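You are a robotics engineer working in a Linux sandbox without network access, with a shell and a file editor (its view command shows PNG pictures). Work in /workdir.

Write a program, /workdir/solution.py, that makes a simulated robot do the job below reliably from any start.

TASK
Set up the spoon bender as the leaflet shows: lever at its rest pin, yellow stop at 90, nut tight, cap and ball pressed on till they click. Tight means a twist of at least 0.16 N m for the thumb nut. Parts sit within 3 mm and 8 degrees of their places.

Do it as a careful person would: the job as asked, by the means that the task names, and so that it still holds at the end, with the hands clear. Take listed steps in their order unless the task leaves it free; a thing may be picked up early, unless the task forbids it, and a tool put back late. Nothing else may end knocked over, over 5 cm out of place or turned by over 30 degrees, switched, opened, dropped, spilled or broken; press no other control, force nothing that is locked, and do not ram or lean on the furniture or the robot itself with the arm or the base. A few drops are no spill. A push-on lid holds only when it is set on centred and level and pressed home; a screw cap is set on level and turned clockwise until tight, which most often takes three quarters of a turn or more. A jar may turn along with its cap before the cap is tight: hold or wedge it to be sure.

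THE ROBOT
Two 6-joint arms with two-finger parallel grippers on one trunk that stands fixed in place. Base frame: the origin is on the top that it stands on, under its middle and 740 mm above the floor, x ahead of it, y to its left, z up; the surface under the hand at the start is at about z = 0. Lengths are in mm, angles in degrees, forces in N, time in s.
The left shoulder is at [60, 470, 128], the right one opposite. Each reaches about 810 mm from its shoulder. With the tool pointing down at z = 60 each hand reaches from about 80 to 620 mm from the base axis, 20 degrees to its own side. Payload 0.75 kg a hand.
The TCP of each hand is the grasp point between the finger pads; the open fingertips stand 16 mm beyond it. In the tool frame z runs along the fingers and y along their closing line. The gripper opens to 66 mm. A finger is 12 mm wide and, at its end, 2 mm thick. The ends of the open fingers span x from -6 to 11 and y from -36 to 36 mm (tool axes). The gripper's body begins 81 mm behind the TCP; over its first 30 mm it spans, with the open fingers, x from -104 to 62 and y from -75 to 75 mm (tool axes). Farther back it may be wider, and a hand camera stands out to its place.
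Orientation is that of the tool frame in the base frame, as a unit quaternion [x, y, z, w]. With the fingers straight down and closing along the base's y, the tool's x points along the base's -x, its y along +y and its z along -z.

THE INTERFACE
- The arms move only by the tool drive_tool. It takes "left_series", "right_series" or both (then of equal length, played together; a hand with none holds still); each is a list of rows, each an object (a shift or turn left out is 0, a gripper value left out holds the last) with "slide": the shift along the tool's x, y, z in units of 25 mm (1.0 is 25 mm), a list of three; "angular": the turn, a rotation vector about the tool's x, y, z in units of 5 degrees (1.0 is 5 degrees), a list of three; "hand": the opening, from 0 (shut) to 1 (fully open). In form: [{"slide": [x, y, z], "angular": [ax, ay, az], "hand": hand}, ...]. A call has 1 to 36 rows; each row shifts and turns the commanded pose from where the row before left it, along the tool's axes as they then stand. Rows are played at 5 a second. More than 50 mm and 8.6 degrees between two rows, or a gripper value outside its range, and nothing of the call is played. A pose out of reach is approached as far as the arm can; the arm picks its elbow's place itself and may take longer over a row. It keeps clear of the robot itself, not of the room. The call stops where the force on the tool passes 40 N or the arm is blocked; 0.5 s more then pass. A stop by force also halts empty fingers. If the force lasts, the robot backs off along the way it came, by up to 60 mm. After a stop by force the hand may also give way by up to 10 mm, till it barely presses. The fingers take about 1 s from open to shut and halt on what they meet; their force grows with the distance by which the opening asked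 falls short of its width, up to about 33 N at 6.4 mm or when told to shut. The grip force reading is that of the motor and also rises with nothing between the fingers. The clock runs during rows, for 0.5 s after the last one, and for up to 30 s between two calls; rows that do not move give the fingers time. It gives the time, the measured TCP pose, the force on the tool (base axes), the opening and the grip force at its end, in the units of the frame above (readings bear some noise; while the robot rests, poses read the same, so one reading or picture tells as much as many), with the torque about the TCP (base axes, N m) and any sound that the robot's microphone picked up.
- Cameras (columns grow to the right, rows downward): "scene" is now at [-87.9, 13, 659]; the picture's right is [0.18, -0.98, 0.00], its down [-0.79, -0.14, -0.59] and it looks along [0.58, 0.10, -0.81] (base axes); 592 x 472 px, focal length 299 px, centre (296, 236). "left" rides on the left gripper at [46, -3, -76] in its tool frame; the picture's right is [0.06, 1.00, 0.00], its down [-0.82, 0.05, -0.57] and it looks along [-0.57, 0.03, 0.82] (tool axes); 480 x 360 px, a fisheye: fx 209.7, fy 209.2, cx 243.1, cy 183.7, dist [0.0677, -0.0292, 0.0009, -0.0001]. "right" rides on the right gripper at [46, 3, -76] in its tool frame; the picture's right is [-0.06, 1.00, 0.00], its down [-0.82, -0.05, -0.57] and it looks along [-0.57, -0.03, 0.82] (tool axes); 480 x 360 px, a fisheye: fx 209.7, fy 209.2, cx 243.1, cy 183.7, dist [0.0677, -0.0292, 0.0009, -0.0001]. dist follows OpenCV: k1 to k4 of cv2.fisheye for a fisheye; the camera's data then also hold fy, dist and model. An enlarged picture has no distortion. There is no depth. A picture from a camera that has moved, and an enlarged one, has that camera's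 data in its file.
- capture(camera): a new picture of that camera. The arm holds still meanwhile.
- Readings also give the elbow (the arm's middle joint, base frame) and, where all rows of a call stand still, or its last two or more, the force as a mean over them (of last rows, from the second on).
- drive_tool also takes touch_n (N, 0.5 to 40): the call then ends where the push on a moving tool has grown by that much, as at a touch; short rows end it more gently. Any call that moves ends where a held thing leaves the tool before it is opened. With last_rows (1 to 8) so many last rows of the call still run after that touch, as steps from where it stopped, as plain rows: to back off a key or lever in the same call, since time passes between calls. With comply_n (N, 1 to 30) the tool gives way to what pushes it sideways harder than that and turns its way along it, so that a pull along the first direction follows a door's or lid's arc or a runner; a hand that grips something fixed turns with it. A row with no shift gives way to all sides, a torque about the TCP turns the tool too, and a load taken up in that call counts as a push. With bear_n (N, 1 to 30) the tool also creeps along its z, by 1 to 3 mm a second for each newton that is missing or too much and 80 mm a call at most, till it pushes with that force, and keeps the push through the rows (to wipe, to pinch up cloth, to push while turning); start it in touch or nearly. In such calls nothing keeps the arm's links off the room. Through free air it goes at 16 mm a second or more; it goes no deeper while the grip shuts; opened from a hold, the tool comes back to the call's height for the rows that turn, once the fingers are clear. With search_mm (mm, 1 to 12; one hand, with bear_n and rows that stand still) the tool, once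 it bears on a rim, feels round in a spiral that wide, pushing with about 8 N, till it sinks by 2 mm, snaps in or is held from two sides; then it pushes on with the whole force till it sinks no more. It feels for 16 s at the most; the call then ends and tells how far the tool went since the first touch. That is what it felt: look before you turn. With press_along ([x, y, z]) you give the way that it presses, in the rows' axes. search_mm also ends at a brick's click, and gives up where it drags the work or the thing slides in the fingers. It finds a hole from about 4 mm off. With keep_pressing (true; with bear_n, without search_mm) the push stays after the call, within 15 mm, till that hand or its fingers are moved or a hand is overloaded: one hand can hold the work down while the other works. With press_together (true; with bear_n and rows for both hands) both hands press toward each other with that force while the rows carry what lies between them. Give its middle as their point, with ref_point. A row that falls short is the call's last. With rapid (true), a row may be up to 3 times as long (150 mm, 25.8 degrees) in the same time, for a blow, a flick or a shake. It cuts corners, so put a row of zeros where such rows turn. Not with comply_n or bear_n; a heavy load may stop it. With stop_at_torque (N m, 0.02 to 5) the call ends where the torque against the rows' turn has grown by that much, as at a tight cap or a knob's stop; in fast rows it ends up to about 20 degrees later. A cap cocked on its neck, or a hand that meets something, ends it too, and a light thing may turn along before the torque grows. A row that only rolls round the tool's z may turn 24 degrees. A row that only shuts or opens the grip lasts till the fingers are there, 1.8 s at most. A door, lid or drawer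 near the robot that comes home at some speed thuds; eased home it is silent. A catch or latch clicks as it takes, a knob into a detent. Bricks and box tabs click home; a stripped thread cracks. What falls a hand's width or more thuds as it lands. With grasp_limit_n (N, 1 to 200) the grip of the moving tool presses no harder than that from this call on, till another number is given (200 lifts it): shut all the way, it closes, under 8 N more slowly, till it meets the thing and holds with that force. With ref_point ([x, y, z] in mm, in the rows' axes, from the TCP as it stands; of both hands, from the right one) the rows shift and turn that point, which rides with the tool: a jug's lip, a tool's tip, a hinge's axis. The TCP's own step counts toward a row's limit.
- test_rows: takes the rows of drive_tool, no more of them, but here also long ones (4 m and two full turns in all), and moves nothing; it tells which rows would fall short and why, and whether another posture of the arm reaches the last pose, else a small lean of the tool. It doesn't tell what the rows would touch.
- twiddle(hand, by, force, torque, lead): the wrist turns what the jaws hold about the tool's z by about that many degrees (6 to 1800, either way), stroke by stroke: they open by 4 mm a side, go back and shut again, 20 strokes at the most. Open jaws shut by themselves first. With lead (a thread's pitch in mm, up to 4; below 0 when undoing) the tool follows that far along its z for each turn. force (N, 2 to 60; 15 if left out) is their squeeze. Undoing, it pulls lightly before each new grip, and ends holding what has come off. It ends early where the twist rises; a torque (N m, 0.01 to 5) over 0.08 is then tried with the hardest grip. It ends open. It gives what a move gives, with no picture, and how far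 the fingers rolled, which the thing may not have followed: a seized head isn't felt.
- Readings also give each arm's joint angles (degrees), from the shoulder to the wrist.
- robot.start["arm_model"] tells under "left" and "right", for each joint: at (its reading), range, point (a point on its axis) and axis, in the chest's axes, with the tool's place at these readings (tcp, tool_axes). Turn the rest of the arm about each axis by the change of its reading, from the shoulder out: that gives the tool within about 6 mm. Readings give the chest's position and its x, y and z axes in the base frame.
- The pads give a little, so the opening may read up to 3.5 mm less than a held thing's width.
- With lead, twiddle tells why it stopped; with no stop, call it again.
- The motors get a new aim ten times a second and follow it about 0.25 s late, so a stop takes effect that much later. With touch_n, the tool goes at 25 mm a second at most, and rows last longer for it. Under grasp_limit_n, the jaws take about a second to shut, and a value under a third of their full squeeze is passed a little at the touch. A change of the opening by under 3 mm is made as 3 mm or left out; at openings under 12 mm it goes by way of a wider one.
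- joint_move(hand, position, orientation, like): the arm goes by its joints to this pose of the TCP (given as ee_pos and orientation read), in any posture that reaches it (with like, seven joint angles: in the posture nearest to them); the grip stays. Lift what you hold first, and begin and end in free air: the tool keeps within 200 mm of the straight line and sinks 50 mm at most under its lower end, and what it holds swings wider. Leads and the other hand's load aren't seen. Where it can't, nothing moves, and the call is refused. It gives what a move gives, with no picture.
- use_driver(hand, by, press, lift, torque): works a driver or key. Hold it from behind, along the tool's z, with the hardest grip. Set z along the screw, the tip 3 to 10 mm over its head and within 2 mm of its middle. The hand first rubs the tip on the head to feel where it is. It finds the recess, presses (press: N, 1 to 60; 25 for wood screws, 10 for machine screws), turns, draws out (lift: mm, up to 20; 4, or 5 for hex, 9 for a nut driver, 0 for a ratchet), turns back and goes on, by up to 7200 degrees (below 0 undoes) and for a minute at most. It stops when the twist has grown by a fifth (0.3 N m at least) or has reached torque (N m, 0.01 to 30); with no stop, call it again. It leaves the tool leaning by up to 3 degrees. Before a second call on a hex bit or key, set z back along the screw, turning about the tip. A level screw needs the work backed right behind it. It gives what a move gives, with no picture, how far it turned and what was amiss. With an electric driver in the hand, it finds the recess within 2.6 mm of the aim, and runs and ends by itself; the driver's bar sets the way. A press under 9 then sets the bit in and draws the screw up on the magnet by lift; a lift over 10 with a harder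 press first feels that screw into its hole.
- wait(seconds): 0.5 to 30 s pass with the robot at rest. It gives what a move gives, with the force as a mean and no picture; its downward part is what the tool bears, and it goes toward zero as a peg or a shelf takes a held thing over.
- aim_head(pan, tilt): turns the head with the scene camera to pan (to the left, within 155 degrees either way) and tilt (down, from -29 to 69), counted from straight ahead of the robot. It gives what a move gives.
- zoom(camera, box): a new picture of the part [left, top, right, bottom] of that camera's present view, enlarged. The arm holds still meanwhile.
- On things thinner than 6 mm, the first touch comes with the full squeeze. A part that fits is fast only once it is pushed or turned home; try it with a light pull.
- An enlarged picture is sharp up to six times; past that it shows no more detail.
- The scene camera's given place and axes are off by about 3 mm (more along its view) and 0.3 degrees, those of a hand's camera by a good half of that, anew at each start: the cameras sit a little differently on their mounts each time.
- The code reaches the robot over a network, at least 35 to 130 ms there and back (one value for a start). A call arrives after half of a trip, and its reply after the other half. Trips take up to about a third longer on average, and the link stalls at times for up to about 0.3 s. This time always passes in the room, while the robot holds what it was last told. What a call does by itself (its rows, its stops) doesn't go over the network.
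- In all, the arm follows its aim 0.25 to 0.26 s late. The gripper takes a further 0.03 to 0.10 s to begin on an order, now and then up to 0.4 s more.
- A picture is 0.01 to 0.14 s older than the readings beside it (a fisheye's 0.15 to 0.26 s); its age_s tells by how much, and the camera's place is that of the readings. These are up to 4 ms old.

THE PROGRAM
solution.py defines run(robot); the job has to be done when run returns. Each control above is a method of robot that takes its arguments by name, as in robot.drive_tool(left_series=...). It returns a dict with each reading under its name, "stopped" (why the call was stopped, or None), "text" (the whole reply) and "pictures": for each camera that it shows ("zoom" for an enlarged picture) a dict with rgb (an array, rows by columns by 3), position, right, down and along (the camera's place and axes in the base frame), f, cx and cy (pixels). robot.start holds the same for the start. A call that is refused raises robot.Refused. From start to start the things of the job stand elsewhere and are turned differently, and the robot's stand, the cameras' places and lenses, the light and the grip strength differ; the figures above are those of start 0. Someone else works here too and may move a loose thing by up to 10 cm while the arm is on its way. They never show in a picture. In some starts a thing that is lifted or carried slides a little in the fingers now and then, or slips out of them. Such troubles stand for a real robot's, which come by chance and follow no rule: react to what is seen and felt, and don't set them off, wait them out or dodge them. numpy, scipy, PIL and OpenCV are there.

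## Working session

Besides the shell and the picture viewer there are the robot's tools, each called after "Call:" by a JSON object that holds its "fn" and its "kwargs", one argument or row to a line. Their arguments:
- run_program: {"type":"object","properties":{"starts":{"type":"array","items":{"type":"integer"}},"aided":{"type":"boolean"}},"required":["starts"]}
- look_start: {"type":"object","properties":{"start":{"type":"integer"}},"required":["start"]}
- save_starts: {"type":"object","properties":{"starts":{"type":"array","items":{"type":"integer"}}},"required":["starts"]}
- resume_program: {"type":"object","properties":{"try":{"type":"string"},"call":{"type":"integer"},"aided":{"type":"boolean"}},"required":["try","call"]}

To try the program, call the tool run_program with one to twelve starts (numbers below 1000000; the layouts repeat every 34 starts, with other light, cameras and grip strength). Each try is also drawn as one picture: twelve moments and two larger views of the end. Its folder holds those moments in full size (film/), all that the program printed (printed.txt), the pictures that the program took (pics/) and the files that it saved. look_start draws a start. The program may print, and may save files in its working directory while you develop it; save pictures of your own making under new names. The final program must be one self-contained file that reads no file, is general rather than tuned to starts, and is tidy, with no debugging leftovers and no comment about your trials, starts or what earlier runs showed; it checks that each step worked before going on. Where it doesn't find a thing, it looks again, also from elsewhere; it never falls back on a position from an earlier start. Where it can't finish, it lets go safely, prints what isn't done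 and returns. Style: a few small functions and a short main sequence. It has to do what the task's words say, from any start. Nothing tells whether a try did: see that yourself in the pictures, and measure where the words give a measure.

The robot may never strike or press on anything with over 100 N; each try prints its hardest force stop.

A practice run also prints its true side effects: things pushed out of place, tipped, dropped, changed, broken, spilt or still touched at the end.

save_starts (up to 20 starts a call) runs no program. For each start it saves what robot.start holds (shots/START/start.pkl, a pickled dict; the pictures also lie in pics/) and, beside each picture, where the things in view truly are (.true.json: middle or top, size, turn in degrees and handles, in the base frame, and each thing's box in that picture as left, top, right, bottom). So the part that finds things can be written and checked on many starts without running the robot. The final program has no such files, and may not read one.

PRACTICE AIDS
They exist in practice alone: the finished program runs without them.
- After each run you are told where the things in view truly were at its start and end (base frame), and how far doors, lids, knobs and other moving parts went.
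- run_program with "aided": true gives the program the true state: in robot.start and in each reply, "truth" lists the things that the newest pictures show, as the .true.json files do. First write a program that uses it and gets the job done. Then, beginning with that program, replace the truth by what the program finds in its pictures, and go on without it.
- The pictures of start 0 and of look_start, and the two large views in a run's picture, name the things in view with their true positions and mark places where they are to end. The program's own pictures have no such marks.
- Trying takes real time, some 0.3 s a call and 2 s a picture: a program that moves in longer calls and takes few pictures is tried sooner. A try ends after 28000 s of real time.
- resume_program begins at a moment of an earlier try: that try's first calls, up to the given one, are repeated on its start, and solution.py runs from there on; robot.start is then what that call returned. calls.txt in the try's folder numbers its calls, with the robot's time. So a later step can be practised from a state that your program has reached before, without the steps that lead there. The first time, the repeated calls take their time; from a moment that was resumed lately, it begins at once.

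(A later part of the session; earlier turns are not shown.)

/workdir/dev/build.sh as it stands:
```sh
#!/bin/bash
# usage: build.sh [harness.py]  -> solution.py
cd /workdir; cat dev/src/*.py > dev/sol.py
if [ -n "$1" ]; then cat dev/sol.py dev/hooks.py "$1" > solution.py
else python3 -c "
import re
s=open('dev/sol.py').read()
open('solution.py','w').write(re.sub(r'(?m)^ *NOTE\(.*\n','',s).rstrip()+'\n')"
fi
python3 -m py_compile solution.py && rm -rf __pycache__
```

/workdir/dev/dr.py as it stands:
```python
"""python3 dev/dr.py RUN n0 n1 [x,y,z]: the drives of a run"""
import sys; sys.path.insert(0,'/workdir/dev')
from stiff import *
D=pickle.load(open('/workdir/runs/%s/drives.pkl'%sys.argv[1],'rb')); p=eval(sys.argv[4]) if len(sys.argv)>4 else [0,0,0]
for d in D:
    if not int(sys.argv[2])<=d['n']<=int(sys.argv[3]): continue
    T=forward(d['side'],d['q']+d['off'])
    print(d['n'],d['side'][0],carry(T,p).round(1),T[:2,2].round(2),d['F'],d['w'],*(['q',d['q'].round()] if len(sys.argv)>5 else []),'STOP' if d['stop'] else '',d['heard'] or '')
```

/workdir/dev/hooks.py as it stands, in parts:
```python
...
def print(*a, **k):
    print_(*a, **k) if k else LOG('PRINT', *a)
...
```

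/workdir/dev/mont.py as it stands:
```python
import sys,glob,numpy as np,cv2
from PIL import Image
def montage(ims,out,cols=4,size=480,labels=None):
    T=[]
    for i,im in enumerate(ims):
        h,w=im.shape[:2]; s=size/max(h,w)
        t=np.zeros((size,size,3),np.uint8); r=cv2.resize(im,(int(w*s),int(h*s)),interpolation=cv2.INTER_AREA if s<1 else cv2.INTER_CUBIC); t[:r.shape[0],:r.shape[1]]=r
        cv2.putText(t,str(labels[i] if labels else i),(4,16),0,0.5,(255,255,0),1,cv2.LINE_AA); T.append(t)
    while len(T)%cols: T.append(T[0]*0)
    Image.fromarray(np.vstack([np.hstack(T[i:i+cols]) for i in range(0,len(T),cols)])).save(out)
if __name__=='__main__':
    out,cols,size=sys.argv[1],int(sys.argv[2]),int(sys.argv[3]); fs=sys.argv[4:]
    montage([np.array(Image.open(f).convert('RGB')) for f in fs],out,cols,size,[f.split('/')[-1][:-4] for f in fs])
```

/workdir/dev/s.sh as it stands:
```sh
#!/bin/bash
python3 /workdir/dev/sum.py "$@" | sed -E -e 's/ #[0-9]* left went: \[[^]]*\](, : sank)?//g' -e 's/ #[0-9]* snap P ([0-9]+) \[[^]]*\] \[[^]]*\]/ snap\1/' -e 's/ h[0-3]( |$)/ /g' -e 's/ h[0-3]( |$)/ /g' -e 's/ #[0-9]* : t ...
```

Call:
{"fn": "run_program", "kwargs": {
  "starts": [170,173,176,179,182,185]
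}}

```text
start 170: the program ran to its end; ended at 1101 s after 722 calls; force stops 0; side effects: none; picture: runs/052_start170/film.png
truly, at the start (base frame, mm): spacer ring middle [209.0, 100.0, 4.0], turned -155.0 degrees; bending lever middle [407.0, -8.0, 22.0], turned 2.0 degrees; forming die middle [191.0, 265.0, 12.0], turned 99.0 degrees; roller middle [458.0, 303.0, 12.0], turned 169.0 degrees; tall stop middle [592.0, -162.0, 29.0], turned 179.0 degrees; angle stop middle [428.0, -110.0, 25.0], turned -92.0 degrees; thumb nut middle [384.0, 300.0, 12.0], turned 30.0 degrees; push cap middle [194.0, 10.0, 8.0], turned -72.0 degrees; ball handle middle [449.0, 191.0, 15.0], turned 43.0 degrees; short tube middle [360.0, -170.0, 10.0], turned 0.0 degrees; short stop rack middle [453.0, -111.0, 10.0], turned -92.0 degrees; long tube middle [400.0, -230.0, 10.0], turned 0.0 degrees; short tube middle [480.0, -170.0, 10.0], turned 0.0 degrees; leaflet middle [609.0, 150.0, 133.0], turned -90.0 degrees; long tube middle [380.0, -290.0, 10.0], turned 0.0 degrees
truly, at the end (base frame, mm): spacer ring middle [325.0, 180.0, 34.0], turned -153.0 degrees; bending lever middle [325.0, 108.0, 60.0], turned -90.0 degrees; forming die middle [325.0, 180.0, 60.0], turned -169.0 degrees; roller middle [325.0, 142.0, 60.0], turned 49.0 degrees; tall stop middle [289.0, 222.0, 43.0], turned -151.0 degrees; angle stop middle [386.0, 202.0, 35.0], turned -91.0 degrees; thumb nut middle [325.0, 180.0, 85.0], turned -114.0 degrees; push cap middle [325.0, 143.0, 81.0], turned 169.0 degrees; ball handle middle [325.0, 35.0, 73.0], turned 53.0 degrees; long tube middle [380.0, -290.0, 10.0], turned 0.0 degrees; long tube middle [400.0, -230.0, 10.0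], turned 0.0 degrees; clamp bar middle [370.0, -690.0, 6.0], turned -90.0 degrees; leaflet middle [624.0, -490.0, 133.0], turned -90.0 degrees; short tube middle [360.0, -170.0, 10.0], turned 0.0 degrees; short tube middle [480.0, -170.0, 10.0], turned 0.0 degrees; locating stop middle [442.0, -757.0, 29.0], turned -90.0 degrees
the grip missed the push cap
The spoon bender is set up.

start 173: the program ran to its end; ended at 1124 s after 740 calls; force stops 0; side effects: none; picture: runs/052_start173/film.png
truly, at the start (base frame, mm): spacer ring middle [445.0, 306.0, 4.0], turned -50.0 degrees; bending lever middle [364.0, 1.0, 22.0], turned -1.0 degrees; forming die middle [216.0, 433.0, 12.0], turned 117.0 degrees; roller middle [447.0, 116.0, 12.0], turned -93.0 degrees; tall stop middle [559.0, -155.0, 29.0], turned 151.0 degrees; angle stop middle [454.0, -49.0, 21.0], turned 27.0 degrees; thumb nut middle [246.0, 333.0, 12.0], turned -44.0 degrees; push cap middle [364.0, -74.0, 8.0], turned 104.0 degrees; ball handle middle [251.0, -85.0, 15.0], turned 136.0 degrees; short tube middle [360.0, -170.0, 10.0], turned 0.0 degrees; short stop rack middle [460.0, -90.0, 10.0], turned -90.0 degrees; long tube middle [400.0, -230.0, 10.0], turned 0.0 degrees; short tube middle [480.0, -170.0, 10.0], turned 0.0 degrees; leaflet middle [619.0, 159.0, 133.0], turned -88.0 degrees; long tube middle [380.0, -290.0, 10.0], turned 0.0 degrees
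truly, at the end (base frame, mm): spacer ring middle [325.0, 180.0, 34.0], turned 133.0 degrees; bending lever middle [325.0, 108.0, 60.0], turned -90.0 degrees; forming die middle [325.0, 180.0, 60.0], turned -153.0 degrees; roller middle [325.0, 143.0, 60.0], turned 169.0 degrees; tall stop middle [289.0, 222.0, 43.0], turned 126.0 degrees; angle stop middle [386.0, 202.0, 35.0], turned -95.0 degrees; thumb nut middle [325.0, 180.0, 85.0], turned 171.0 degrees; push cap middle [325.0, 143.0, 81.0], turned 3.0 degrees; ball handle middle [325.0, 35.0, 73.0], turned 89.0 degrees; long tube middle [380.0, -290.0, 10.0], turned 0.0 degrees; long tube middle [400.0, -230.0, 10.0], turned 0.0 degrees; clamp bar middle [370.0, -690.0, 6.0], turned -90.0 degrees; leaflet middle [624.0, -490.0, 133.0], turned -90.0 degrees; short tube middle [360.0, -170.0, 10.0], turned 0.0 degrees; short tube middle [480.0, -170.0, 10.0], turned 0.0 degrees; locating stop middle [442.0, -757.0, 29.0], turned -90.0 degrees
The spoon bender is set up.

start 176: the program ran to its end; ended at 1108 s after 710 calls; force stops 1, the hardest at 40 N; side effects: none; picture: runs/052_start176/film.png
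truly, at the start (base frame, mm): spacer ring middle [76.0, 336.0, 4.0], turned -59.0 degrees; bending lever middle [321.0, -54.0, 22.0], turned 4.0 degrees; forming die middle [396.0, 129.0, 12.0], turned -86.0 degrees; roller middle [207.0, 327.0, 12.0], turned 84.0 degrees; tall stop middle [482.0, -135.0, 33.0], turned -78.0 degrees; angle stop middle [346.0, -108.0, 21.0], turned -143.0 degrees; thumb nut middle [329.0, 267.0, 12.0], turned 1.0 degrees; push cap middle [100.0, 25.0, 8.0], turned 17.0 degrees; ball handle middle [411.0, 46.0, 15.0], turned -100.0 degrees; leaflet middle [574.0, -540.0, 133.0], turned -90.0 degrees; long tube middle [330.0, -340.0, 10.0], turned 0.0 degrees; long tube middle [350.0, -280.0, 10.0], turned 0.0 degrees; short tube middle [430.0, -220.0, 10.0], turned 0.0 degrees; short tube middle [310.0, -220.0, 10.0], turned 0.0 degrees; clamp bar middle [320.0, -740.0, 6.0], turned -90.0 degrees; locating stop middle [392.0, -807.0, 29.0], turned -90.0 degrees
truly, at the end (base frame, mm): spacer ring middle [275.0, 130.0, 34.0], turned 29.0 degrees; bending lever middle [274.0, 58.0, 60.0], turned -91.0 degrees; forming die middle [275.0, 130.0, 60.0], turned 4.0 degrees; roller middle [275.0, 93.0, 60.0], turned -156.0 degrees; tall stop middle [239.0, 172.0, 43.0], turned -137.0 degrees; angle stop middle [336.0, 152.0, 35.0], turned 98.0 degrees; thumb nut middle [275.0, 130.0, 85.0], turned -50.0 degrees; push cap middle [275.0, 93.0, 81.0], turned -133.0 degrees; ball handle middle [273.0, -15.0, 73.0], turned 65.0 degrees; long tube middle [330.0, -340.0, 10.0], turned 0.0 degrees; long tube middle [350.0, -280.0, 10.0], turned 0.0 degrees; short tube middle [310.0, -220.0, 10.0], turned 0.0 degrees; leaflet middle [574.0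, -540.0, 133.0], turned -90.0 degrees; short tube middle [430.0, -220.0, 10.0], turned 0.0 degrees; clamp bar middle [320.0, -740.0, 6.0], turned -90.0 degrees; short stop rack middle [456.0, -141.0, 10.0], turned -78.0 degrees
the bending lever is not where it was seen
The spoon bender is set up.

start 179: the program ran to its end; ended at 1148 s after 746 calls; force stops 0; side effects: none; picture: runs/052_start179/film.png
truly, at the start (base frame, mm): spacer ring middle [212.0, 308.0, 4.0], turned -16.0 degrees; bending lever middle [330.0, -72.0, 22.0], turned -5.0 degrees; forming die middle [353.0, 340.0, 12.0], turned 25.0 degrees; roller middle [287.0, 258.0, 12.0], turned -83.0 degrees; tall stop middle [520.0, -116.0, 29.0], turned 162.0 degrees; angle stop middle [344.0, -150.0, 25.0], turned -81.0 degrees; thumb nut middle [271.0, 333.0, 12.0], turned -5.0 degrees; push cap middle [146.0, -10.0, 8.0], turned 75.0 degrees; ball handle middle [154.0, -166.0, 15.0], turned -140.0 degrees; short stop rack middle [369.0, -146.0, 10.0], turned -81.0 degrees; short tube middle [310.0, -220.0, 10.0], turned 0.0 degrees; leaflet middle [554.0, 131.0, 133.0], turned -90.0 degrees; short tube middle [430.0, -220.0, 10.0], turned 0.0 degrees; long tube middle [350.0, -280.0, 10.0], turned 0.0 degrees; long tube middle [330.0, -340.0, 10.0], turned 0.0 degrees
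truly, at the end (base frame, mm): spacer ring middle [275.0, 130.0, 34.0], turned 166.0 degrees; bending lever middle [275.0, 58.0, 60.0], turned -90.0 degrees; forming die middle [275.0, 130.0, 60.0], turned -124.0 degrees; roller middle [275.0, 93.0, 60.0], turned -141.0 degrees; tall stop middle [239.0, 172.0, 43.0], turned -168.0 degrees; angle stop middle [336.0, 152.0, 35.0], turned -172.0 degrees; thumb nut middle [275.0, 130.0, 85.0], turned -5.0 degrees; push cap middle [275.0, 93.0, 81.0], turned 78.0 degrees; ball handle middle [275.0, -15.0, 73.0], turned -45.0 degrees; long tube middle [330.0, -340.0, 10.0], turned 0.0 degrees; long tube middle [350.0, -280.0, 10.0], turned 0.0 degrees; short tube middle [310.0, -220.0, 10.0], turned 0.0 degrees; leaflet middle [574.0, -540.0, 133.0], turned -90.0 degrees; short tube middle [430.0, -220.0, 10.0], turned 0.0 degrees; short stop rack middle [363.0, -148.0, 10.0], turned -80.0 degrees; clamp bar middle [320.0, -740.0, 6.0], turned -90.0 degrees
the ball handle is not where it was seen
The spoon bender is set up.

start 182: the program ran to its end; ended at 1360 s after 887 calls; force stops 0; side effects: none; picture: runs/052_start182/film.png
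truly, at the start (base frame, mm): spacer ring middle [188.0, 165.0, 4.0], turned -137.0 degrees; bending lever middle [303.0, -123.0, 22.0], turned 176.0 degrees; forming die middle [464.0, 108.0, 12.0], turned -71.0 degrees; roller middle [442.0, 270.0, 12.0], turned 129.0 degrees; tall stop middle [483.0, -142.0, 33.0], turned -88.0 degrees; angle stop middle [433.0, -144.0, 25.0], turned -88.0 degrees; thumb nut middle [382.0, 302.0, 12.0], turned 15.0 degrees; push cap middle [185.0, -109.0, 8.0], turned 68.0 degrees; ball handle middle [578.0, -140.0, 15.0], turned 68.0 degrees; short tube middle [360.0, -220.0, 10.0], turned 0.0 degrees; short stop rack middle [458.0, -143.0, 10.0], turned -88.0 degrees; long tube middle [400.0, -280.0, 10.0], turned 0.0 degrees; short tube middle [480.0, -220.0, 10.0], turned 0.0 degrees; leaflet middle [624.0, 112.0, 133.0], turned -91.0 degrees; long tube middle [380.0, -340.0, 10.0], turned 0.0 degrees
truly, at the end (base frame, mm): spacer ring middle [325.0, 130.0, 34.0], turned -168.0 degrees; bending lever middle [325.0, 58.0, 60.0], turned -90.0 degrees; forming die middle [325.0, 130.0, 60.0], turned -162.0 degrees; roller middle [325.0, 93.0, 60.0], turned -110.0 degrees; tall stop middle [289.0, 172.0, 43.0], turned 94.0 degrees; angle stop middle [386.0, 152.0, 35.0], turned 93.0 degrees; thumb nut middle [325.0, 130.0, 85.0], turned -11.0 degrees; push cap middle [325.0, 93.0, 81.0], turned 7.0 degrees; ball handle middle [325.0, -15.0, 73.0], turned 59.0 degrees; long tube middle [380.0, -340.0, 10.0], turned 0.0 degrees; long tube middle [400.0, -280.0, 10.0], turned 0.0 degrees; short tube middle [360.0, -220.0, 10.0], turned 0.0 degrees; short tube middle [480.0, -220.0, 10.0], turned 0.0 degrees; leaflet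 middle [624.0, -540.0, 133.0], turned -90.0 degrees; clamp bar middle [370.0, -740.0, 6.0], turned -90.0 degrees; short stop rack middle [449.0, -147.0, 10.0], turned -87.0 degrees
the bending lever is not where it was seen
the lever is not at its rest pin
The spoon bender is set up.

start 185: the program ran to its end; ended at 1175 s after 730 calls; force stops 0; side effects: none; picture: runs/052_start185/film.png
truly, at the start (base frame, mm): spacer ring middle [400.0, 112.0, 4.0], turned 50.0 degrees; bending lever middle [286.0, -53.0, 22.0], turned 2.0 degrees; forming die middle [377.0, 286.0, 12.0], turned -13.0 degrees; roller middle [245.0, 357.0, 12.0], turned -31.0 degrees; tall stop middle [526.0, -157.0, 29.0], turned 85.0 degrees; angle stop middle [326.0, -155.0, 21.0], turned 138.0 degrees; thumb nut middle [353.0, 384.0, 12.0], turned 129.0 degrees; push cap middle [212.0, -97.0, 8.0], turned -74.0 degrees; ball handle middle [164.0, 106.0, 15.0], turned 119.0 degrees; leaflet middle [574.0, -540.0, 133.0], turned -90.0 degrees; long tube middle [330.0, -340.0, 10.0], turned 0.0 degrees; long tube middle [350.0, -280.0, 10.0], turned 0.0 degrees; short tube middle [430.0, -220.0, 10.0], turned 0.0 degrees; short tube middle [310.0, -220.0, 10.0], turned 0.0 degrees; clamp bar middle [320.0, -740.0, 6.0], turned -90.0 degrees; locating stop middle [392.0, -807.0, 29.0], turned -90.0 degrees
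truly, at the end (base frame, mm): spacer ring middle [275.0, 130.0, 34.0], turned -163.0 degrees; bending lever middle [274.0, 58.0, 60.0], turned -91.0 degrees; forming die middle [275.0, 130.0, 60.0], turned 115.0 degrees; roller middle [275.0, 92.0, 60.0], turned 161.0 degrees; tall stop middle [239.0, 172.0, 43.0], turned -95.0 degrees; angle stop middle [336.0, 152.0, 35.0], turned -11.0 degrees; thumb nut middle [275.0, 130.0, 85.0], turned -104.0 degrees; push cap middle [275.0, 93.0, 81.0], turned -7.0 degrees; ball handle middle [274.0, -15.0, 73.0], turned 137.0 degrees; long tube middle [330.0, -340.0, 10.0], turned 0.0 degrees; long tube middle [350.0, -280.0, 10.0], turned 0.0 degrees; short tube middle [310.0, -220.0, 10.0], turned 0.0 degrees; leaflet middle [574.0, -540.0, 133.0], turned -90.0 degrees; short tube middle [430.0, -220.0, 10.0], turned 0.0 degrees; clamp bar middle [320.0, -740.0, 6.0], turned -90.0 degrees; short stop rack middle [410.0, -140.0, 10.0], turned -90.0 degrees
The spoon bender is set up.
```

```bash
cd /workdir; ls runs/052_start176; grep -n -i -E 'stop|force' runs/052_start176/calls.txt | grep -v stop_at_torque | head -20; head -5 runs/052_start176/calls.txt | cut -c1-300; cat runs/052_start176/printed.txt
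```

```text
calls.txt
film
film.png
pics
printed.txt
solution.py
1 2.0 s drive_tool
2 3.6 s drive_tool
3 4.8 s aim_head
4 4.8 s capture
5 4.9 s zoom
the bending lever is not where it was seen
The spoon bender is set up.
```

View /workdir/runs/052_start176/film.png

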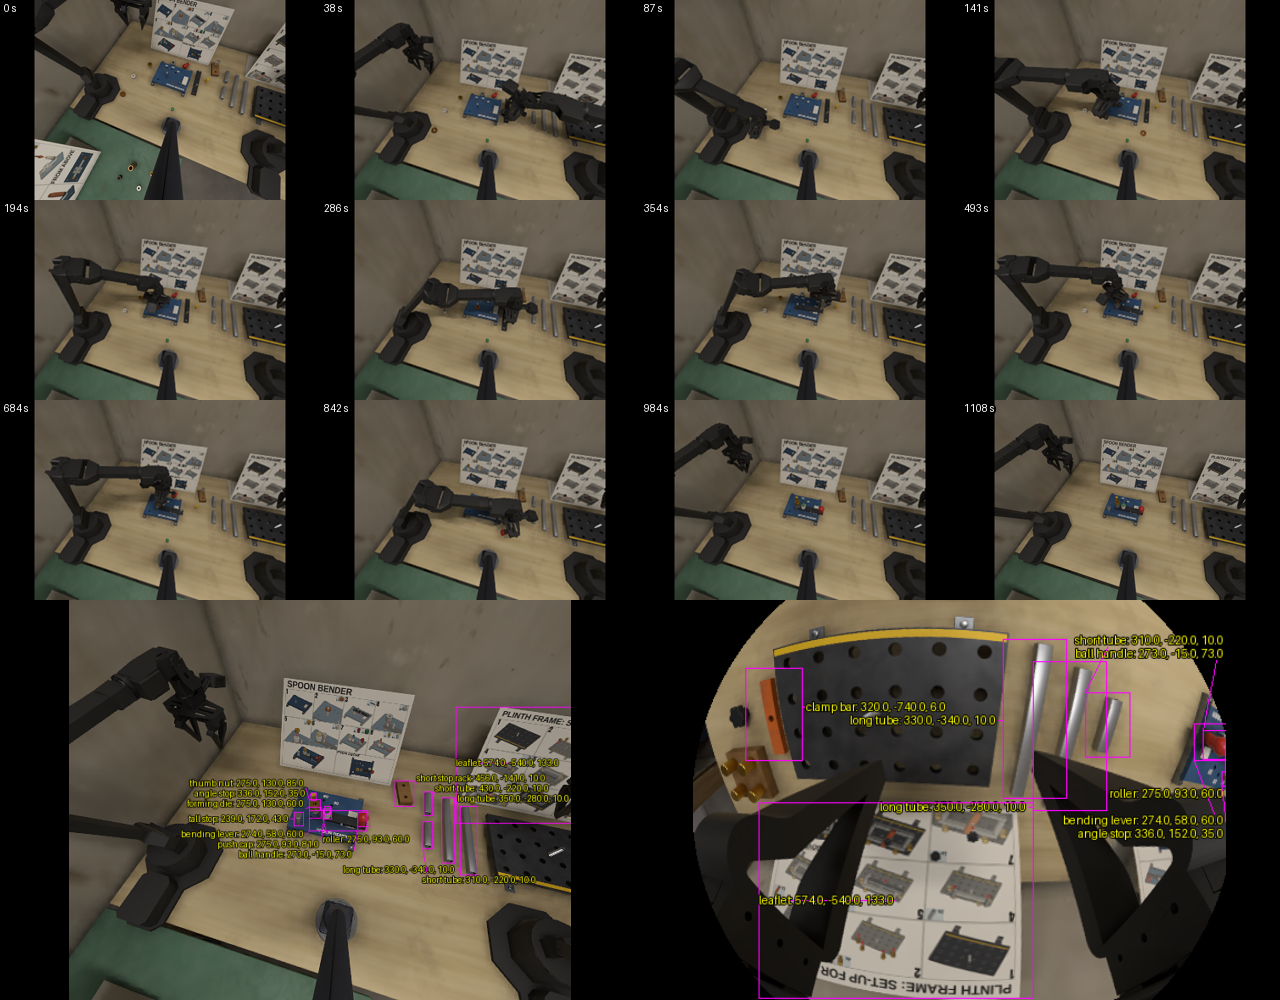

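```bash
cd /workdir; dev/build.sh dev/none.py; cat dev/none.py; cat dev/hooks.py | head -80
```

```text
import pickle, time, traceback
np.set_printoptions(suppress=True, linewidth=200, precision=2)
np.random.seed(0)
_log = open('log.txt', 'w')
def LOG(*a):
    print(*a, file=_log); _log.flush()
NOTE = LOG
_vi = View.__init__; _count = [0]; _last = {}
def _vinit(self, picture, *a):
    _vi(self, picture, *a); self.picture = picture; _count[0] += 1; self.k = _count[0]
View.__init__ = _vinit
_refine = refine; _fits = []
def refine(views, shape, *a, **k):
    f = _refine(views, shape, *a, **k); _fits.append((views, shape, f)); del _fits[:-260]; return f
def SHOW(tag, pose):
    for views, shape, f in _fits[::-1]:
        if np.allclose(f.pose, pose):
            for v in views:
                im = np.clip(v.picture['rgb'], 0, 255).astype(np.uint8).copy()
                for p in v.outline(shape, pose)[1]:
                    if abs(p).max() < 3000: cv2.circle(im, tuple(int(c) for c in np.round(p * 16)), 16, (255, 0, 255), -1, cv2.LINE_AA, 4)
                cv2.imwrite('v%03d_%s.jpg' % (v.k, tag.replace(' ', '_')), im[..., ::-1])
                pickle.dump(dict(picture=v.picture, pose=v.pose, fit=pose), open('v%03d.pkl' % v.k, 'wb'))
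            return 'v%d sup %.2f' % (views[0].k, f.support)
    return '?'
def wrap(fn):
    def deco(g):
        old = globals()[fn]; globals()[fn] = lambda *a, **k: g(old, *a, **k)
    return deco
@wrap('look_closely')
def _(old, bench, arm, name, *a):
    g = bench.poses[name]; r = old(bench, arm, name, *a); LOG('  moved', bench.poses[name][:3, 3] - g[:3, 3], step_between(g, bench.poses[name])[3:], '' if r else 'REPLAN'); return r
@wrap('held_pose')
def _(old, arm, name, guess):
    try: h = old(arm, name, guess)
    except Trouble:
        if _fits: LOG('  held?', SHOW('lost_' + name, _fits[-1][2].pose), arm.width)
        raise
    LOG('  held', SHOW('held_' + name, arm.tool @ h), h[:3, 3], step_between(guess, h), 'w', arm.width); return h
@wrap('survey')
def _(old, bench):
    old(bench); names = bench.loose; LOG('survey', {k.split()[-1] if k != 'angle stop' else 'angle': (*p[:3, 3].round().astype(int).tolist(), round(lean(p[:3, 2]))) for k, p in bench.poses.items() if k in names}, len(bench.clutter))
@wrap('calibrate')
def _(old, b):
    old(b); LOG('cal', b.errors[:12], b.errors[12:24], b.errors[24:], b.plate[:2, 3], heading(b.plate[:2, 0]))
def truths(robot, cam='scene'):
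    r = robot.capture(camera=cam)
    return [] if 'truth' not in r else r['truth']['things'] if isinstance(r['truth'], dict) else r['truth']
print_ = print
def print(*a, **k):
    print_(*a, **k) if k else LOG('PRINT', *a)
@wrap('mount')
def _(old, b, name, attempt):
    LOG('==', name, attempt, 't', b.arms['left'].reply['time_s']); old(b, name, attempt)
@wrap('take')
def _(old, b, name, plan):
    LOG(' take', plan.arm.side, 'w', plan.width, 'slant %.0f' % lean(-plan.hold[:3, 2]), 'tilt %.0f' % lean(-(b.poses[name] @ plan.hold)[:3, 2]), 'to', plan.goal[:3, 3], round(lean(plan.goal[:3, 2]))); return old(b, name, plan)
class Counting:
    def __init__(self, robot): self._r, self.n, self.start, self.Refused = robot, 0, robot.start, robot.Refused
    def __getattr__(self, k):
        f = getattr(self._r, k)
        def g(**a):
            self.n += 1; r = f(**a)
            extra = {k[:60]: str(v)[:70] for k, v in r.items() if k == 'heard' or any(w in k for w in ('leant', 'out of reach', 'stopped in', 'touch'))}
            if extra: LOG('   #', self.n, extra)
            return r
        return g
def SAVE(b, tag):
    arms = {s: {k: v for k, v in vars(a).items() if k not in ('robot', 'reply')} for s, a in b.arms.items()}
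    own = {k: v for k, v in vars(b).items() if k in ('head_error', 'plate', 'first_plate', 'errors', 'poses', 'clutter', 'loose')}
    own['solids'] = [(p, s.low, s.high) for p, s in b.solids[3:]]
    pickle.dump((own, arms), open('state_%d.pkl' % b.robot.n, 'wb')); LOG('state', b.robot.n, tag)
def LOAD(robot, f):
    own, arms = pickle.load(open(f, 'rb')); b = Bench.__new__(Bench); vars(b).update(own); b.robot = robot; b.arms = {}; b.margin = 1; b.tried = []; b.strayed = set(); b.mistakes = {n: [] for n in PARTS}
    b.solids = list(ROBOT_SOLIDS) + [(p, Box(lo, hi)) for p, lo, hi in own['solids']]
    for s, d in arms.items():
        a = b.arms[s] = Arm.__new__(Arm); vars(a).update(d); a.robot = robot; a.reply = robot.start; a.tare = 0; a.way_up = None
    return b
@wrap('mount')
```

Call:
{"fn": "run_program", "kwargs": {
  "starts": [176,182]
}}

```text
start 176: the program ran to its end; ended at 1050 s after 694 calls; force stops 0; side effects: none; picture: runs/053_start176/film.png
truly, at the start (base frame, mm): spacer ring middle [76.0, 336.0, 4.0], turned -59.0 degrees; bending lever middle [321.0, -54.0, 22.0], turned 4.0 degrees; forming die middle [396.0, 129.0, 12.0], turned -86.0 degrees; roller middle [207.0, 327.0, 12.0], turned 84.0 degrees; tall stop middle [482.0, -135.0, 33.0], turned -78.0 degrees; angle stop middle [346.0, -108.0, 21.0], turned -143.0 degrees; thumb nut middle [329.0, 267.0, 12.0], turned 1.0 degrees; push cap middle [100.0, 25.0, 8.0], turned 17.0 degrees; ball handle middle [411.0, 46.0, 15.0], turned -100.0 degrees; leaflet middle [574.0, -540.0, 133.0], turned -90.0 degrees; long tube middle [330.0, -340.0, 10.0], turned 0.0 degrees; long tube middle [350.0, -280.0, 10.0], turned 0.0 degrees; short tube middle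 [430.0, -220.0, 10.0], turned 0.0 degrees; short tube middle [310.0, -220.0, 10.0], turned 0.0 degrees; clamp bar middle [320.0, -740.0, 6.0], turned -90.0 degrees; locating stop middle [392.0, -807.0, 29.0], turned -90.0 degrees
truly, at the end (base frame, mm): spacer ring middle [275.0, 130.0, 34.0], turned 120.0 degrees; bending lever middle [275.0, 59.0, 60.0], turned -90.0 degrees; forming die middle [275.0, 130.0, 60.0], turned 5.0 degrees; roller middle [275.0, 93.0, 60.0], turned -156.0 degrees; tall stop middle [239.0, 172.0, 43.0], turned -79.0 degrees; angle stop middle [336.0, 152.0, 35.0], turned 98.0 degrees; thumb nut middle [275.0, 130.0, 85.0], turned -51.0 degrees; push cap middle [275.0, 93.0, 81.0], turned -132.0 degrees; ball handle middle [275.0, -15.0, 73.0], turned 60.0 degrees; long tube middle [330.0, -340.0, 10.0], turned 0.0 degrees; long tube middle [350.0, -280.0, 10.0], turned 0.0 degrees; short tube middle [310.0, -220.0, 10.0], turned 0.0 degrees; leaflet middle [574.0, -540.0, 133.0], turned -90.0 degrees; short tube middle [430.0, -220.0, 10.0], turned 0.0 degrees; clamp bar middle [320.0, -740.0, 6.0], turned -90.0 degrees; short stop rack middle [453.0, -141.0, 10.0], turned -78.0 degrees

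start 182: the program ran to its end; ended at 1247 s after 794 calls; force stops 0; side effects: none; picture: runs/053_start182/film.png
truly, at the start (base frame, mm): spacer ring middle [188.0, 165.0, 4.0], turned -137.0 degrees; bending lever middle [303.0, -123.0, 22.0], turned 176.0 degrees; forming die middle [464.0, 108.0, 12.0], turned -71.0 degrees; roller middle [442.0, 270.0, 12.0], turned 129.0 degrees; tall stop middle [483.0, -142.0, 33.0], turned -88.0 degrees; angle stop middle [433.0, -144.0, 25.0], turned -88.0 degrees; thumb nut middle [382.0, 302.0, 12.0], turned 15.0 degrees; push cap middle [185.0, -109.0, 8.0], turned 68.0 degrees; ball handle middle [578.0, -140.0, 15.0], turned 68.0 degrees; short tube middle [360.0, -220.0, 10.0], turned 0.0 degrees; short stop rack middle [458.0, -143.0, 10.0], turned -88.0 degrees; long tube middle [400.0, -280.0, 10.0], turned 0.0 degrees; short tube middle [480.0, -220.0, 10.0], turned 0.0 degrees; leaflet middle [624.0, 112.0, 133.0], turned -91.0 degrees; long tube middle [380.0, -340.0, 10.0], turned 0.0 degrees
truly, at the end (base frame, mm): spacer ring middle [325.0, 130.0, 34.0], turned 14.0 degrees; bending lever middle [326.0, 59.0, 60.0], turned -90.0 degrees; forming die middle [325.0, 130.0, 60.0], turned 17.0 degrees; roller middle [326.0, 93.0, 60.0], turned 71.0 degrees; tall stop middle [289.0, 172.0, 43.0], turned -87.0 degrees; angle stop middle [386.0, 152.0, 35.0], turned -176.0 degrees; thumb nut middle [325.0, 130.0, 85.0], turned -9.0 degrees; push cap middle [325.0, 93.0, 81.0], turned -83.0 degrees; ball handle middle [326.0, -15.0, 73.0], turned 77.0 degrees; long tube middle [380.0, -340.0, 10.0], turned 0.0 degrees; long tube middle [400.0, -280.0, 10.0], turned 0.0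 degrees; short tube middle [360.0, -220.0, 10.0], turned 0.0 degrees; short tube middle [480.0, -220.0, 10.0], turned 0.0 degrees; leaflet middle [624.0, -540.0, 133.0], turned -90.0 degrees; clamp bar middle [370.0, -740.0, 6.0], turned -90.0 degrees; short stop rack middle [454.0, -146.0, 10.0], turned -87.0 degrees
```

```bash
cd /workdir; cp dev/final4.py solution.py; cmp solution.py runs/052_start176/solution.py && echo same; ls runs | tail -4; dev/s.sh 053 | head -80
```

```text
same
052_start182
052_start185
053_start176
053_start182
##### 053_start176
ring 0: <l 25/25> l h5 S0.1 z-0.3
lever 0: l h4 S32.8 S-0.9 z1.0 L5.93 L-0.77
die 0: l S0.1 z0.3
nut 0: l h1(0.59) S10.0|87|||||||277 T(-135.5,0.09,0.4) z0.6 L-0.86 L-0.35
roller 0: l #370 left upper arm leant on something, up to 5 N #371 left upper arm leant on something, up to 6 N L-0.40 S0.7 L-0.35 z0.3
cap 0: l L-0.25 S0.9 L-0.26 z1.4 snap18 L-0.26 z0.9
handle 0: <r 47/35> l L-0.40 S1.1 L-0.32 z0.8 snap18 L-0.28 z-0.8 L-0.11
stop 0: <l 20/20> S0.0 z-0.3
stop 0: r l h4 S0.6 z0.6 L-0.12 !!The spoon bender is set up.
##### 053_start182
ring 0: l S0.6 z-0.1
lever 0: r l S-1.0 z0.6 L3.61 L0.78 L0.42
die 0: l S0.0 z0.8
nut 0: l S9.8|96|||||||268 T(-137.7,0.09,0.41) z0.5 L0.38
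roller 0: l L0.55(0.41) S0.7 L0.36 z1.5
cap 0: r l L0.42 S0.7 L0.34 z0.8 snap18 L0.37 z0.8
handle 0: <r 80/29> <l 45/36> l h4 L0.28 S0.2 L0.40 z0.4 snap18 L0.20 z-1.0 L0.35
stop 0: r l h5(0.52) S11.4 S-5.3~4 z0.3
stop 0: r l S1.4 z1.2 L0.38 !!The spoon bender is set up.
```

```bash
cd /workdir; python3 - <<'E'
import re
for r in ('052_start182','052_start176'):
    L=[l.split() for l in open('runs/%s/calls.txt'%r)]
    s=''; 
    for l in L:
        k={'drive_tool':'.','zoom':'z','capture':'C','aim_head':'H','wait':'w'}.get(l[3],'?')
        if int(l[0])%100==1: s+='\n%4s %7s '%(l[0],l[1])
        s+=k
    print(r,s)
E
ls runs/052_start182/pics | wc -l; ls runs/052_start182/pics | tail -40 | tr '\n' ' '
```

```text
052_start182 
   1     3.0 ..HCz.z..z.z.z.z.z..z..z.z.z.Czzzzzz..z............z..zzz........................zz.....z.....zz..Cz
 101   181.3 zzzzz..z..............z..zzz.....................zz....zz....................zz....................z
 201   322.4 z....................zz...................zz..........................................zz....z.......
 301   443.0 .......z....zzz...................zz....z.............z..zzz........................................
 401   609.3 ..............................zz...zz...z.............z..zzz.................zz.....z.............z.
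 501   780.5 .z................z............z..zzz............zz.............zz....z..............z...z..........
 601   938.4 ......z..............z....z.................z..............z...zzz.............zz............zz...zz
 701  1085.6 ....................zz....z.............z...z..................z.............z..zzz..............zz.
 801  1232.8 ...z..............z...z................z...............z..zzz...............zz...zz....
052_start176 
   1     2.0 ..HCz.z..z.z.z.z.z..z..z.z.z.Czzzzzz..z...............z..z...............z...........z...zzz........
 101   183.1 ................zz....z.....zz..Czzzzzz..z..............z...zzz.....................zz.....zz.......
 201   356.6 ..............zz...z.............z...zzz....................zz....z.............z..zzz..............
 301   484.7 ................................................................zz...zz...z.................z..zzz..
 401   684.6 ................zz....z............z..zzz............zz.............zz....z...............z...z.....
 501   818.6 ...........z..............z...zzz.............zz.......................zz...zz...z..............z...
 601   958.0 zzz..............zz....z...............z...z................z...............z...zzz................z
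 701  1092.0 z...zz....
268
795_zoom.json 795_zoom.png 815_zoom.json 815_zoom.png 829_zoom.json 829_zoom.png 832_zoom.json 832_zoom.png 833_zoom.json 833_zoom.png 834_zoom.json 834_zoom.png 850_zoom.json 850_zoom.png 851_zoom.json 851_zoom.png 856_zoom.json 856_zoom.png 871_zoom.json 871_zoom.png 875_zoom.json 875_zoom.png 893_zoom.json 893_zoom.png 909_zoom.json 909_zoom.png 912_zoom.json 912_zoom.png 913_zoom.json 913_zoom.png 914_zoom.json 914_zoom.png 930_zoom.json 930_zoom.png 931_zoom.json 931_zoom.png 935_zoom.json 935_zoom.png 936_zoom.json 936_zoom.png 
```

```bash
cd /workdir; python3 dev/dr.py 053_start176 362 380 0,0,0 q; grep -n -B6 -A6 leant runs/053_start176/log.txt | cut -c1-220; grep -l leant runs/*/log.txt | tr '\n' ' '
```

```text
362 l [283.3  -9.2 114.6] [-0.02  0.02] [-2.2, 4.7, -2.5] 21.6 q [-65.  39.  53.  -2.  91. -63.]  
365 l [283.7  -9.3 130.7] [-0.02  0.02] [-2.7, 5.0, -2.9] 21.6 q [-65.  39.  50.  -1.  94. -63.]  
366 l [210.  148.1 206.4] [ 0.   -0.01] [1.6, -3.7, 1.0] 21.6 q [-65.  -1.  96.  -1.  86. -64.]  
367 l [209.9 149.1 205.8] [ 0.   -0.01] [1.6, -3.6, 0.2] 66.1 q [-65.  -2.  96.  -1.  85. -64.]  
368 l [208.1 329.7  89.2] [0.01 0.  ] [1.7, -3.6, -0.2] 66.1 q [-44. -24. 141.  -0.  63. -13.]  
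370 l [208.6 331.   89.2] [0.02 0.  ] [1.4, 0.2, -0.5] 37.0 q [-44. -24. 141.  -0.  63. -13.]  
371 l [209.4 322.1  70.8] [ 0.   -0.01] [-0.2, -0.3, 1.9] 37.0 q [-45. -20. 142.  -1.  58. -14.]  
372 l [209.6 322.5  58.7] [-0.  0.] [-0.3, -0.8, 1.7] 37.0 q [-45. -18. 143.  -1.  56. -13.]  
373 l [210.2 326.1  51.8] [-0.  0.] [-0.9, -1.9, 2.3] 37.0 q [-44. -17. 144.  -1.  54. -12.]  
374 l [211.1 326.4  46.7] [-0.  0.] [0.3, 0.0, 2.1] 37.0 q [-43. -16. 145.  -1.  52. -12.]  
375 l [211.1 328.   45.6] [-0.  0.] [0.7, -1.0, 2.2] 37.0 q [-43. -16. 145.  -1.  52. -12.]  
376 l [211.6 327.4  42. ] [-0.  0.] [-0.1, -1.0, 1.3] 37.0 q [-43. -16. 145.  -1.  51. -12.]  
377 l [211.1 327.6  38.8] [-0.  0.] [-0.7, -0.9, 1.9] 37.0 q [-43. -15. 146.  -1.  50. -12.]  
378 l [211.6 327.3  36.1] [-0.  0.] [-0.6, -1.6, 2.6] 37.0 q [-43. -15. 146.  -1.  50. -12.]  
379 l [211.5 327.4  32.8] [-0.  0.] [-0.7, -1.0, 2.9] 37.0 q [-43. -14. 146.  -1.  49. -12.]  
380 l [211.2 327.8  30. ] [-0.  0.] [-0.7, -0.8, 2.1] 37.0 q [-43. -14. 146.  -1.  48. -12.]  
78-  lever -0.35 v53 sup 0.95
79-state 366 roller
80-== roller 0 t 589.6
81-  close v54 sup 0.94
82-  moved [ 1.47  0.47 -1.39] [0.04 0.11 0.  ] 
83- take left w 26 slant 0 tilt 0 to [278.14  93.85  47.97] 0
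84:   # 370 {'the left upper arm leant on something, up to 5 N': ''}
85:   # 371 {'the left upper arm leant on something, up to 6 N': ''}
86-  held v55 sup 0.81 [ 2.72 -0.27 21.68] [-0.   -0.29  1.22  0.76  0.27  0.  ] w 24.9
87-  lever -0.40 v57 sup 0.95
88-  held v58 sup 0.87 [ 1.88  0.64 21.91] [ 1.19  0.36 -0.23 -0.31  0.25  0.  ] w 24.9
89-  entry [ 0.64 -0.36 37.76] [-0.41 -0.82 -0.16]
90-  stuck [ 0.28 -0.19  0.68] [0.5, 0.4, 12.9] 24.9
91-  lever -0.35 v60 sup 0.96
runs/021_start1/log.txt runs/026_start8/log.txt runs/053_start176/log.txt 
```

```bash
cd /workdir; ls runs/052_start182/pics/*.png | sed 's/.*\///' | awk -F_ '$1>130 && $1<345' | tr '\n' ' '; cat dev/src/e_world.py
```

```text
145_zoom.png 148_zoom.png 149_zoom.png 150_zoom.png 174_zoom.png 175_zoom.png 181_zoom.png 182_zoom.png 204_zoom.png 205_zoom.png 227_zoom.png 228_zoom.png 251_zoom.png 252_zoom.png 273_zoom.png 274_zoom.png 319_zoom.png 320_zoom.png 326_zoom.png 341_zoom.png # ---------------------------------------------------------------- the bench and the calibration

ARM_SPREAD = [1, 0.5, 0.7, 3, 3, 3] + [1.5] * 3 + [0.2] * 3      # joint offsets, camera mount
HEAD_SPREAD = [2.5, 2.5, 5, 0.3, 0.3, 0.3]
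COARSE, FINE = (50, 40, 30, 20, 12, 8, 4, 3, 2), (12, 8, 4, 3, 2)   # how far edges are sought, in pixels
MARGINS = (1, -3, -7)                # gaps kept to things, which are reckoned amply: usual, and in tight places
TABLE = Box((-200, -900, -40), (900, 900, 0))
ROBOT_SOLIDS = [(shift(), Turned([(55, 0, 20), (35, 0, 700)]))] + [
    (shift(*pose[:2, 3]), Turned([(104, 0, 25), (70, 0, 160)])) for pose in SHOULDER.values()]


class Bench:
    """What is known of the bench: the plate, the parts, the obstacles, and the errors of arms and cameras."""

    def __init__(self, robot):
        self.robot = robot
        self.arms = {side: Arm(robot, side) for side in ("left", "right")}
        self.head_error, self.plate, self.first_plate = np.eye(4), None, None
        self.sightings, self.errors = [], np.zeros(33)
        self.poses, self.solids, self.clutter = {}, list(ROBOT_SOLIDS), np.zeros((0, 3))
        self.loose, self.mistakes = list(PARTS), {name: [] for name in PARTS}
        self.strayed, self.margin = set(), MARGINS[0]
        self.tried = []                  # the tool poses of the grips that failed since the last good one

    def look(self, point=None, radius=None):
        """The scene camera's whole view, or its view round a point of the last whole one."""
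        if point is None:
            picture = self.robot.capture(camera="scene")["pictures"]["scene"]
        else:
            half = max(radius * self.whole.f / norm(point - self.whole.pose[:3, 3]), 39) * np.array([1.254, 1])
            middle = np.clip(self.whole.pixels(point), half, self.whole.size - half)
            box = [int(v) for v in (*(middle - half), *(middle + half))]
            picture = self.robot.zoom(camera="scene", box=box)["pictures"]["zoom"]
        view = View(picture, lambda: camera_pose(picture) @ self.head_error)
        if point is None:
            self.whole = view
        return view

    def learn(self, view, fit, expected):
        """Adds a sighting, with the pose that its thing should have before the camera, and refits all errors."""
        doubt = inv(fit.weight + 1e-6 * np.eye(6)) + np.diag([0.3] * 3 + [0.08] * 3) ** 2
        self.sightings.append((inv(view.pose) @ fit.pose, expected, np.linalg.cholesky(inv(doubt)).T))
        spread = np.r_[ARM_SPREAD, ARM_SPREAD, HEAD_SPREAD, 50, 50, 10]

        def misfit(errors):
            self.adopt(errors)
            misses = [root @ step_between(seen, expect()) for seen, expect, root in self.sightings]
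            return np.concatenate([errors / spread, *misses])

        self.adopt(least_squares(misfit, self.errors, max_nfev=4, x_scale=spread).x)

    def learn_from_plate(self, view, fit):
        locate = view.locate
        self.learn(view, fit, lambda: inv(locate()) @ self.plate)

    def adopt(self, errors):
        self.errors = errors
        for arm, own in zip(self.arms.values(), errors[:24].reshape(2, 12)):
            arm.offsets, arm.camera_error = own[:6], nudge(own[6:])
        self.head_error = nudge(errors[24:30])
        self.plate = self.first_plate @ shift(*errors[30:32]) @ turn("z", errors[32])

    def seat(self, name):
        part = PARTS[name]
        return (self.plate if part.on == "plate" else self.poses[part.on]) @ part.seat

    def repeats(self, name, pose):
        """How often a sighting of a part in this pose has come to nothing."""
        gaps = [(pose - mistake)[:3] for mistake in self.mistakes[name]]
        return sum(norm(gap[:, 3]) < 15 and norm(gap[:, 2]) < 0.5 for gap in gaps)

    def credit(self, name, fit):
        """A fit's support, less for an odd attitude and for repeats."""
        if fit.pose is None:
            return 0
        return fit.support * 0.7 ** self.repeats(name, fit.pose) * (1 if name == BALL or upright(fit.pose) else 0.88)

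    def things(self, without=None):
        """Pose and shape of everything known but one part."""
        parts = [(pose, PARTS[name].shape) for name, pose in self.poses.items() if name != without]
        return self.solids + [(self.plate, solid) for solid in (BASE, PAD, POST, REST_PIN, *FEET)] + parts

    def tops(self):
        """Pose and box of the level tops on which a part may lie."""
        lever = [] if LEVER in self.loose else [(self.poses[LEVER], Lever.bar)]
        return [(shift(), TABLE), (self.plate, BASE), (self.plate, PAD)] + lever

    def gaps(self, points, without=None):
        return distance(self.things(without), points)


def distance(things, points):
    return np.min([solid.distance(carry(inv(pose), points)) for pose, solid in things], axis=0)


def facing(side, point, yaw=0.0, tilt=0.0):
    """A tool pose at a point: yaw counts from the arm's own direction, tilt points the fingers outward."""
    outward = heading(point - SHOULDER[side][:3, 3])
    return shift(*point) @ turn("z", outward) @ turn("y", -tilt) @ turn("z", yaw) @ DOWN


def park(arm):
    posture = np.array([-8 if arm.side == "left" else 8, -20, 108, 0, 92, 0])
    if norm(arm.q + arm.offsets - posture) > 10:
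        arm.swing(posture)


def find_plate(bench):
    view = bench.look()
    red, green, blue = np.moveaxis(view.rgb, 2, 0)
    spots = view.on_level(np.argwhere((blue > 1.5 * red + 4) & (blue > 1.15 * green))[:, ::-1], PLATE_TOP)
    spots = spots[(spots[:, 0] > 80) & (spots[:, 0] < 700)]
    if len(spots) < 200:
        raise Trouble("the plate is not in view")
    spot = spots[norm(spots - np.median(spots, axis=0), axis=1) < 150].mean(0)
    view = bench.look(spot, 125)
    guesses = [shift(*spot) @ turn("z", yaw) @ shift(*-(PLATE.low + PLATE.high) / 2) for yaw in range(0, 360, 30)]
    fit = clearest(refine([view], plate_shape, guess, [30, 30, 6, 0.5, 0.5, 30], COARSE) for guess in guesses)
    if fit.support < 0.55:
        raise Trouble("the plate is not clearly seen")
    bench.first_plate = shift(*fit.pose[:2, 3], PLATE_TOP) @ turn("z", heading(fit.pose[:2, 0]))
    bench.learn_from_plate(view, fit)


def sight_plate(bench, arm):
    view = arm.look()
    fit = clearest(refine([view], plate_shape, bench.plate, [15] * 3 + [5] * 3, reaches) for reaches in (COARSE, FINE))
    if fit.support > 0.5:
        bench.learn_from_plate(view, fit)
    return fit.support > 0.5


def sight_fingers(bench, arm):
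    arm.jaws(40)
    view = arm.look(arm.tool[:3, 3], 36, fingers=True)
    view.pose = arm.mount
    fit = refine([view], finger_shape(arm.width), np.eye(4), [2] * 3 + [0.2] * 3, COARSE[2:])
    if fit.support > 0.6:
        bench.learn(view, fit, lambda: inv(arm.mount))
    arm.jaws(66)


def calibrate(bench):
    """Finds the plate, then the errors of both arms by looking at it from several sides."""
    for arm in bench.arms.values():
        park(arm)
    bench.robot.aim_head(pan=15, tilt=55)
    find_plate(bench)
    middle = carry(bench.plate, [25, 10, 0])
    looks = {"left": [((0, 0, 140), 0, 0), ((-10, 0, 120), 70, 0), ((-50, 30, 120), 0, 20),
                      ((-20, 0, 120), -60, 0), ((-40, -70, 120), -90, 0)],
             "right": [((-60, -130, 160), 0, 35), ((-110, -150, 130), 30, 15), ((-20, -130, 130), -40, 30)]}
    for side, arm in bench.arms.items():
        sight_fingers(bench, arm)
        good = 0
        for offset, yaw, tilt in looks[side]:
            tool = facing(side, middle + offset, yaw, tilt)
            if arm.allows(inverse(side, tool)):
                arm.go(tool, pace=30)
                good += sight_plate(bench, arm)
        park(arm)
        if good < 2:
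            raise Trouble(f"the {side} hand's camera does not find the plate")
```

```bash
cd /workdir; grep -n -B3 -A2 leant runs/021_start1/log.txt runs/026_start8/log.txt | cut -c1-200; grep -n -i -B2 -A25 'def find_furniture' dev/src/f_find.py; sed -n 80,140p dev/hooks.py
```

```text
runs/021_start1/log.txt-10-   # 13 {'left_mean force': [-0.97, -1.47, 4.3], 'right_mean force': [0.07, -0.05, 0.0]}
runs/021_start1/log.txt-11-   # 14 {'left_mean force': [0.9, -2.17, 6.63], 'right_mean force': [-0.03, -0.04, -0.01]}
runs/021_start1/log.txt-12-PRINT the grip missed the push cap
runs/021_start1/log.txt:13:   # 16 {'the left upper arm leant on something, up to 25 N': ''}
runs/021_start1/log.txt:14:   # 17 {'the left upper arm leant on something, up to 30 N': ''}
runs/021_start1/log.txt-15-   # 18 {'taken': ''}
runs/021_start1/log.txt-16-   # 19 {'4.00 times; it has an f, cx and cy of its own': ''}
--
runs/026_start8/log.txt-6-  close v15 sup 0.75
runs/026_start8/log.txt-7-  moved [ 3.61  0.72 -1.73] [-0.  0. -0.]
runs/026_start8/log.txt-8-PRINT the grip missed the spacer ring
runs/026_start8/log.txt:9:   # 55 {'the left upper arm leant on something, up to 17 N': ''}
runs/026_start8/log.txt:10:   # 56 {'the left upper arm leant on something, up to 18 N': ''}
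runs/026_start8/log.txt-11-state 57 spacer ring
runs/026_start8/log.txt-12-== spacer ring 1 t 108.2
24-
25-
26:def find_furniture(bench):
27-    """The two leaflets, the back wall behind them, and the left wall, where the table's brightness drops."""
28-    view, wall = bench.whole, Box((0, -2000, 0), (500, 2000, 1500))
29-    for ys in (range(-60, 420, 5), range(-660, -330, 5)):
30-        spots = np.array([[x, y, 0.0] for x in range(370, 640, 5) for y in ys])
31-        guesses = [view.match(LEAFLET_FACE, turn("z", yaw) @ turn("x", 61.7), spots) for yaw in range(-114, -65, 2)]
32-        bench.solids.append((shift(-5) @ likeliest(guesses, 1)[0][1], LEAFLET))
33-    bench.solids.append((shift(max(pose[0, 3] for pose, _ in bench.solids) + 200), wall))
34-    ys = np.arange(540, 760, 2.0)
35-    brightness = sample(view.tones[..., 0], view.pixels([[[x, y, 0] for x in range(250, 480, 6)] for y in ys]))
36-    drop = np.clip(brightness[:-4] - brightness[4:], -0.25, 0.25).mean(1)
37-    bench.solids.append((shift(y=ys[drop.argmax()]) @ turn("z", 90), wall))
38-
39-
40-def mark(name):
41-    """A point of a part round which its tint shows."""
42-    return np.array([90, 0, 10] if name == LEVER else [0, 0, 0.85 * PARTS[name].height])
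43-
44-
45-def resting(name, tilt, yaw=0):
46-    """A part's pose on the table, with its mark over the origin."""
47-    pose = turn("z", yaw) @ turn("y", tilt) @ shift(*-mark(name))
48-    return shift(z=-heights(name, pose).min()) @ pose
49-
50-
51-def attitudes(name):
@wrap('mount')
def _(old, b, name, attempt):
    SAVE(b, name); old(b, name, attempt)
@wrap('run')
def _(old, robot):
    try:
        old(Counting(robot))
        if 'truth' in robot.start: JUDGE(robot)
    except Exception: LOG(traceback.format_exc()[-900:]); print_('FAILED')

def JUDGE(robot):
    robot.capture(camera='scene'); r = robot.zoom(camera='scene', box=[220, 150, 420, 310])
    t = truths(robot); pickle.dump(t, open('truth_end.pkl', 'wb'))
_drives = []
_drive = Arm.drive
def _dr(self, rows, aim, **o):
    r = _drive(self, rows, aim, **o)
    _drives.append(dict(n=getattr(self.robot, 'n', 0), side=self.side, aim=self.aim.copy(), q=self.q.copy(), off=self.offsets.copy(), F=self.reply[self.side + '_ft_force'], T=self.reply[self.side + '_ft_torque'], w=self.width, stop=r, o=o, rows=len(rows), heard=self.reply.get('heard')))
    if len(_drives) % 10 == 0: pickle.dump(_drives, open('drives.pkl', 'wb'))
    return r
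Arm.drive = _dr
```

```bash
cd /workdir; P=runs/052_start182/pics; python3 dev/mont.py view/m.png 4 330 $P/174_zoom.png $P/175_zoom.png $P/181_zoom.png $P/182_zoom.png $P/204_zoom.png $P/205_zoom.png $P/227_zoom.png $P/228_zoom.png $P/251_zoom.png $P/273_zoom.png $P/319_zoom.png $P/320_zoom.png; ls runs/053_start176/film; sed -n 365,375p runs/053_start176/calls.txt
```

```text
00_0s.png
01_37s.png
02_72s.png
03_113s.png
04_181s.png
05_255s.png
06_325s.png
07_447s.png
08_628s.png
09_818s.png
10_910s.png
11_1050s.png
365 586.8 s drive_tool
366 589.6 s drive_tool
367 595.6 s drive_tool
368 598.8 s drive_tool
369 598.8 s zoom
370 602.7 s drive_tool
371 603.9 s drive_tool
372 604.9 s drive_tool
373 605.9 s drive_tool
374 606.8 s drive_tool
375 607.8 s drive_tool
```

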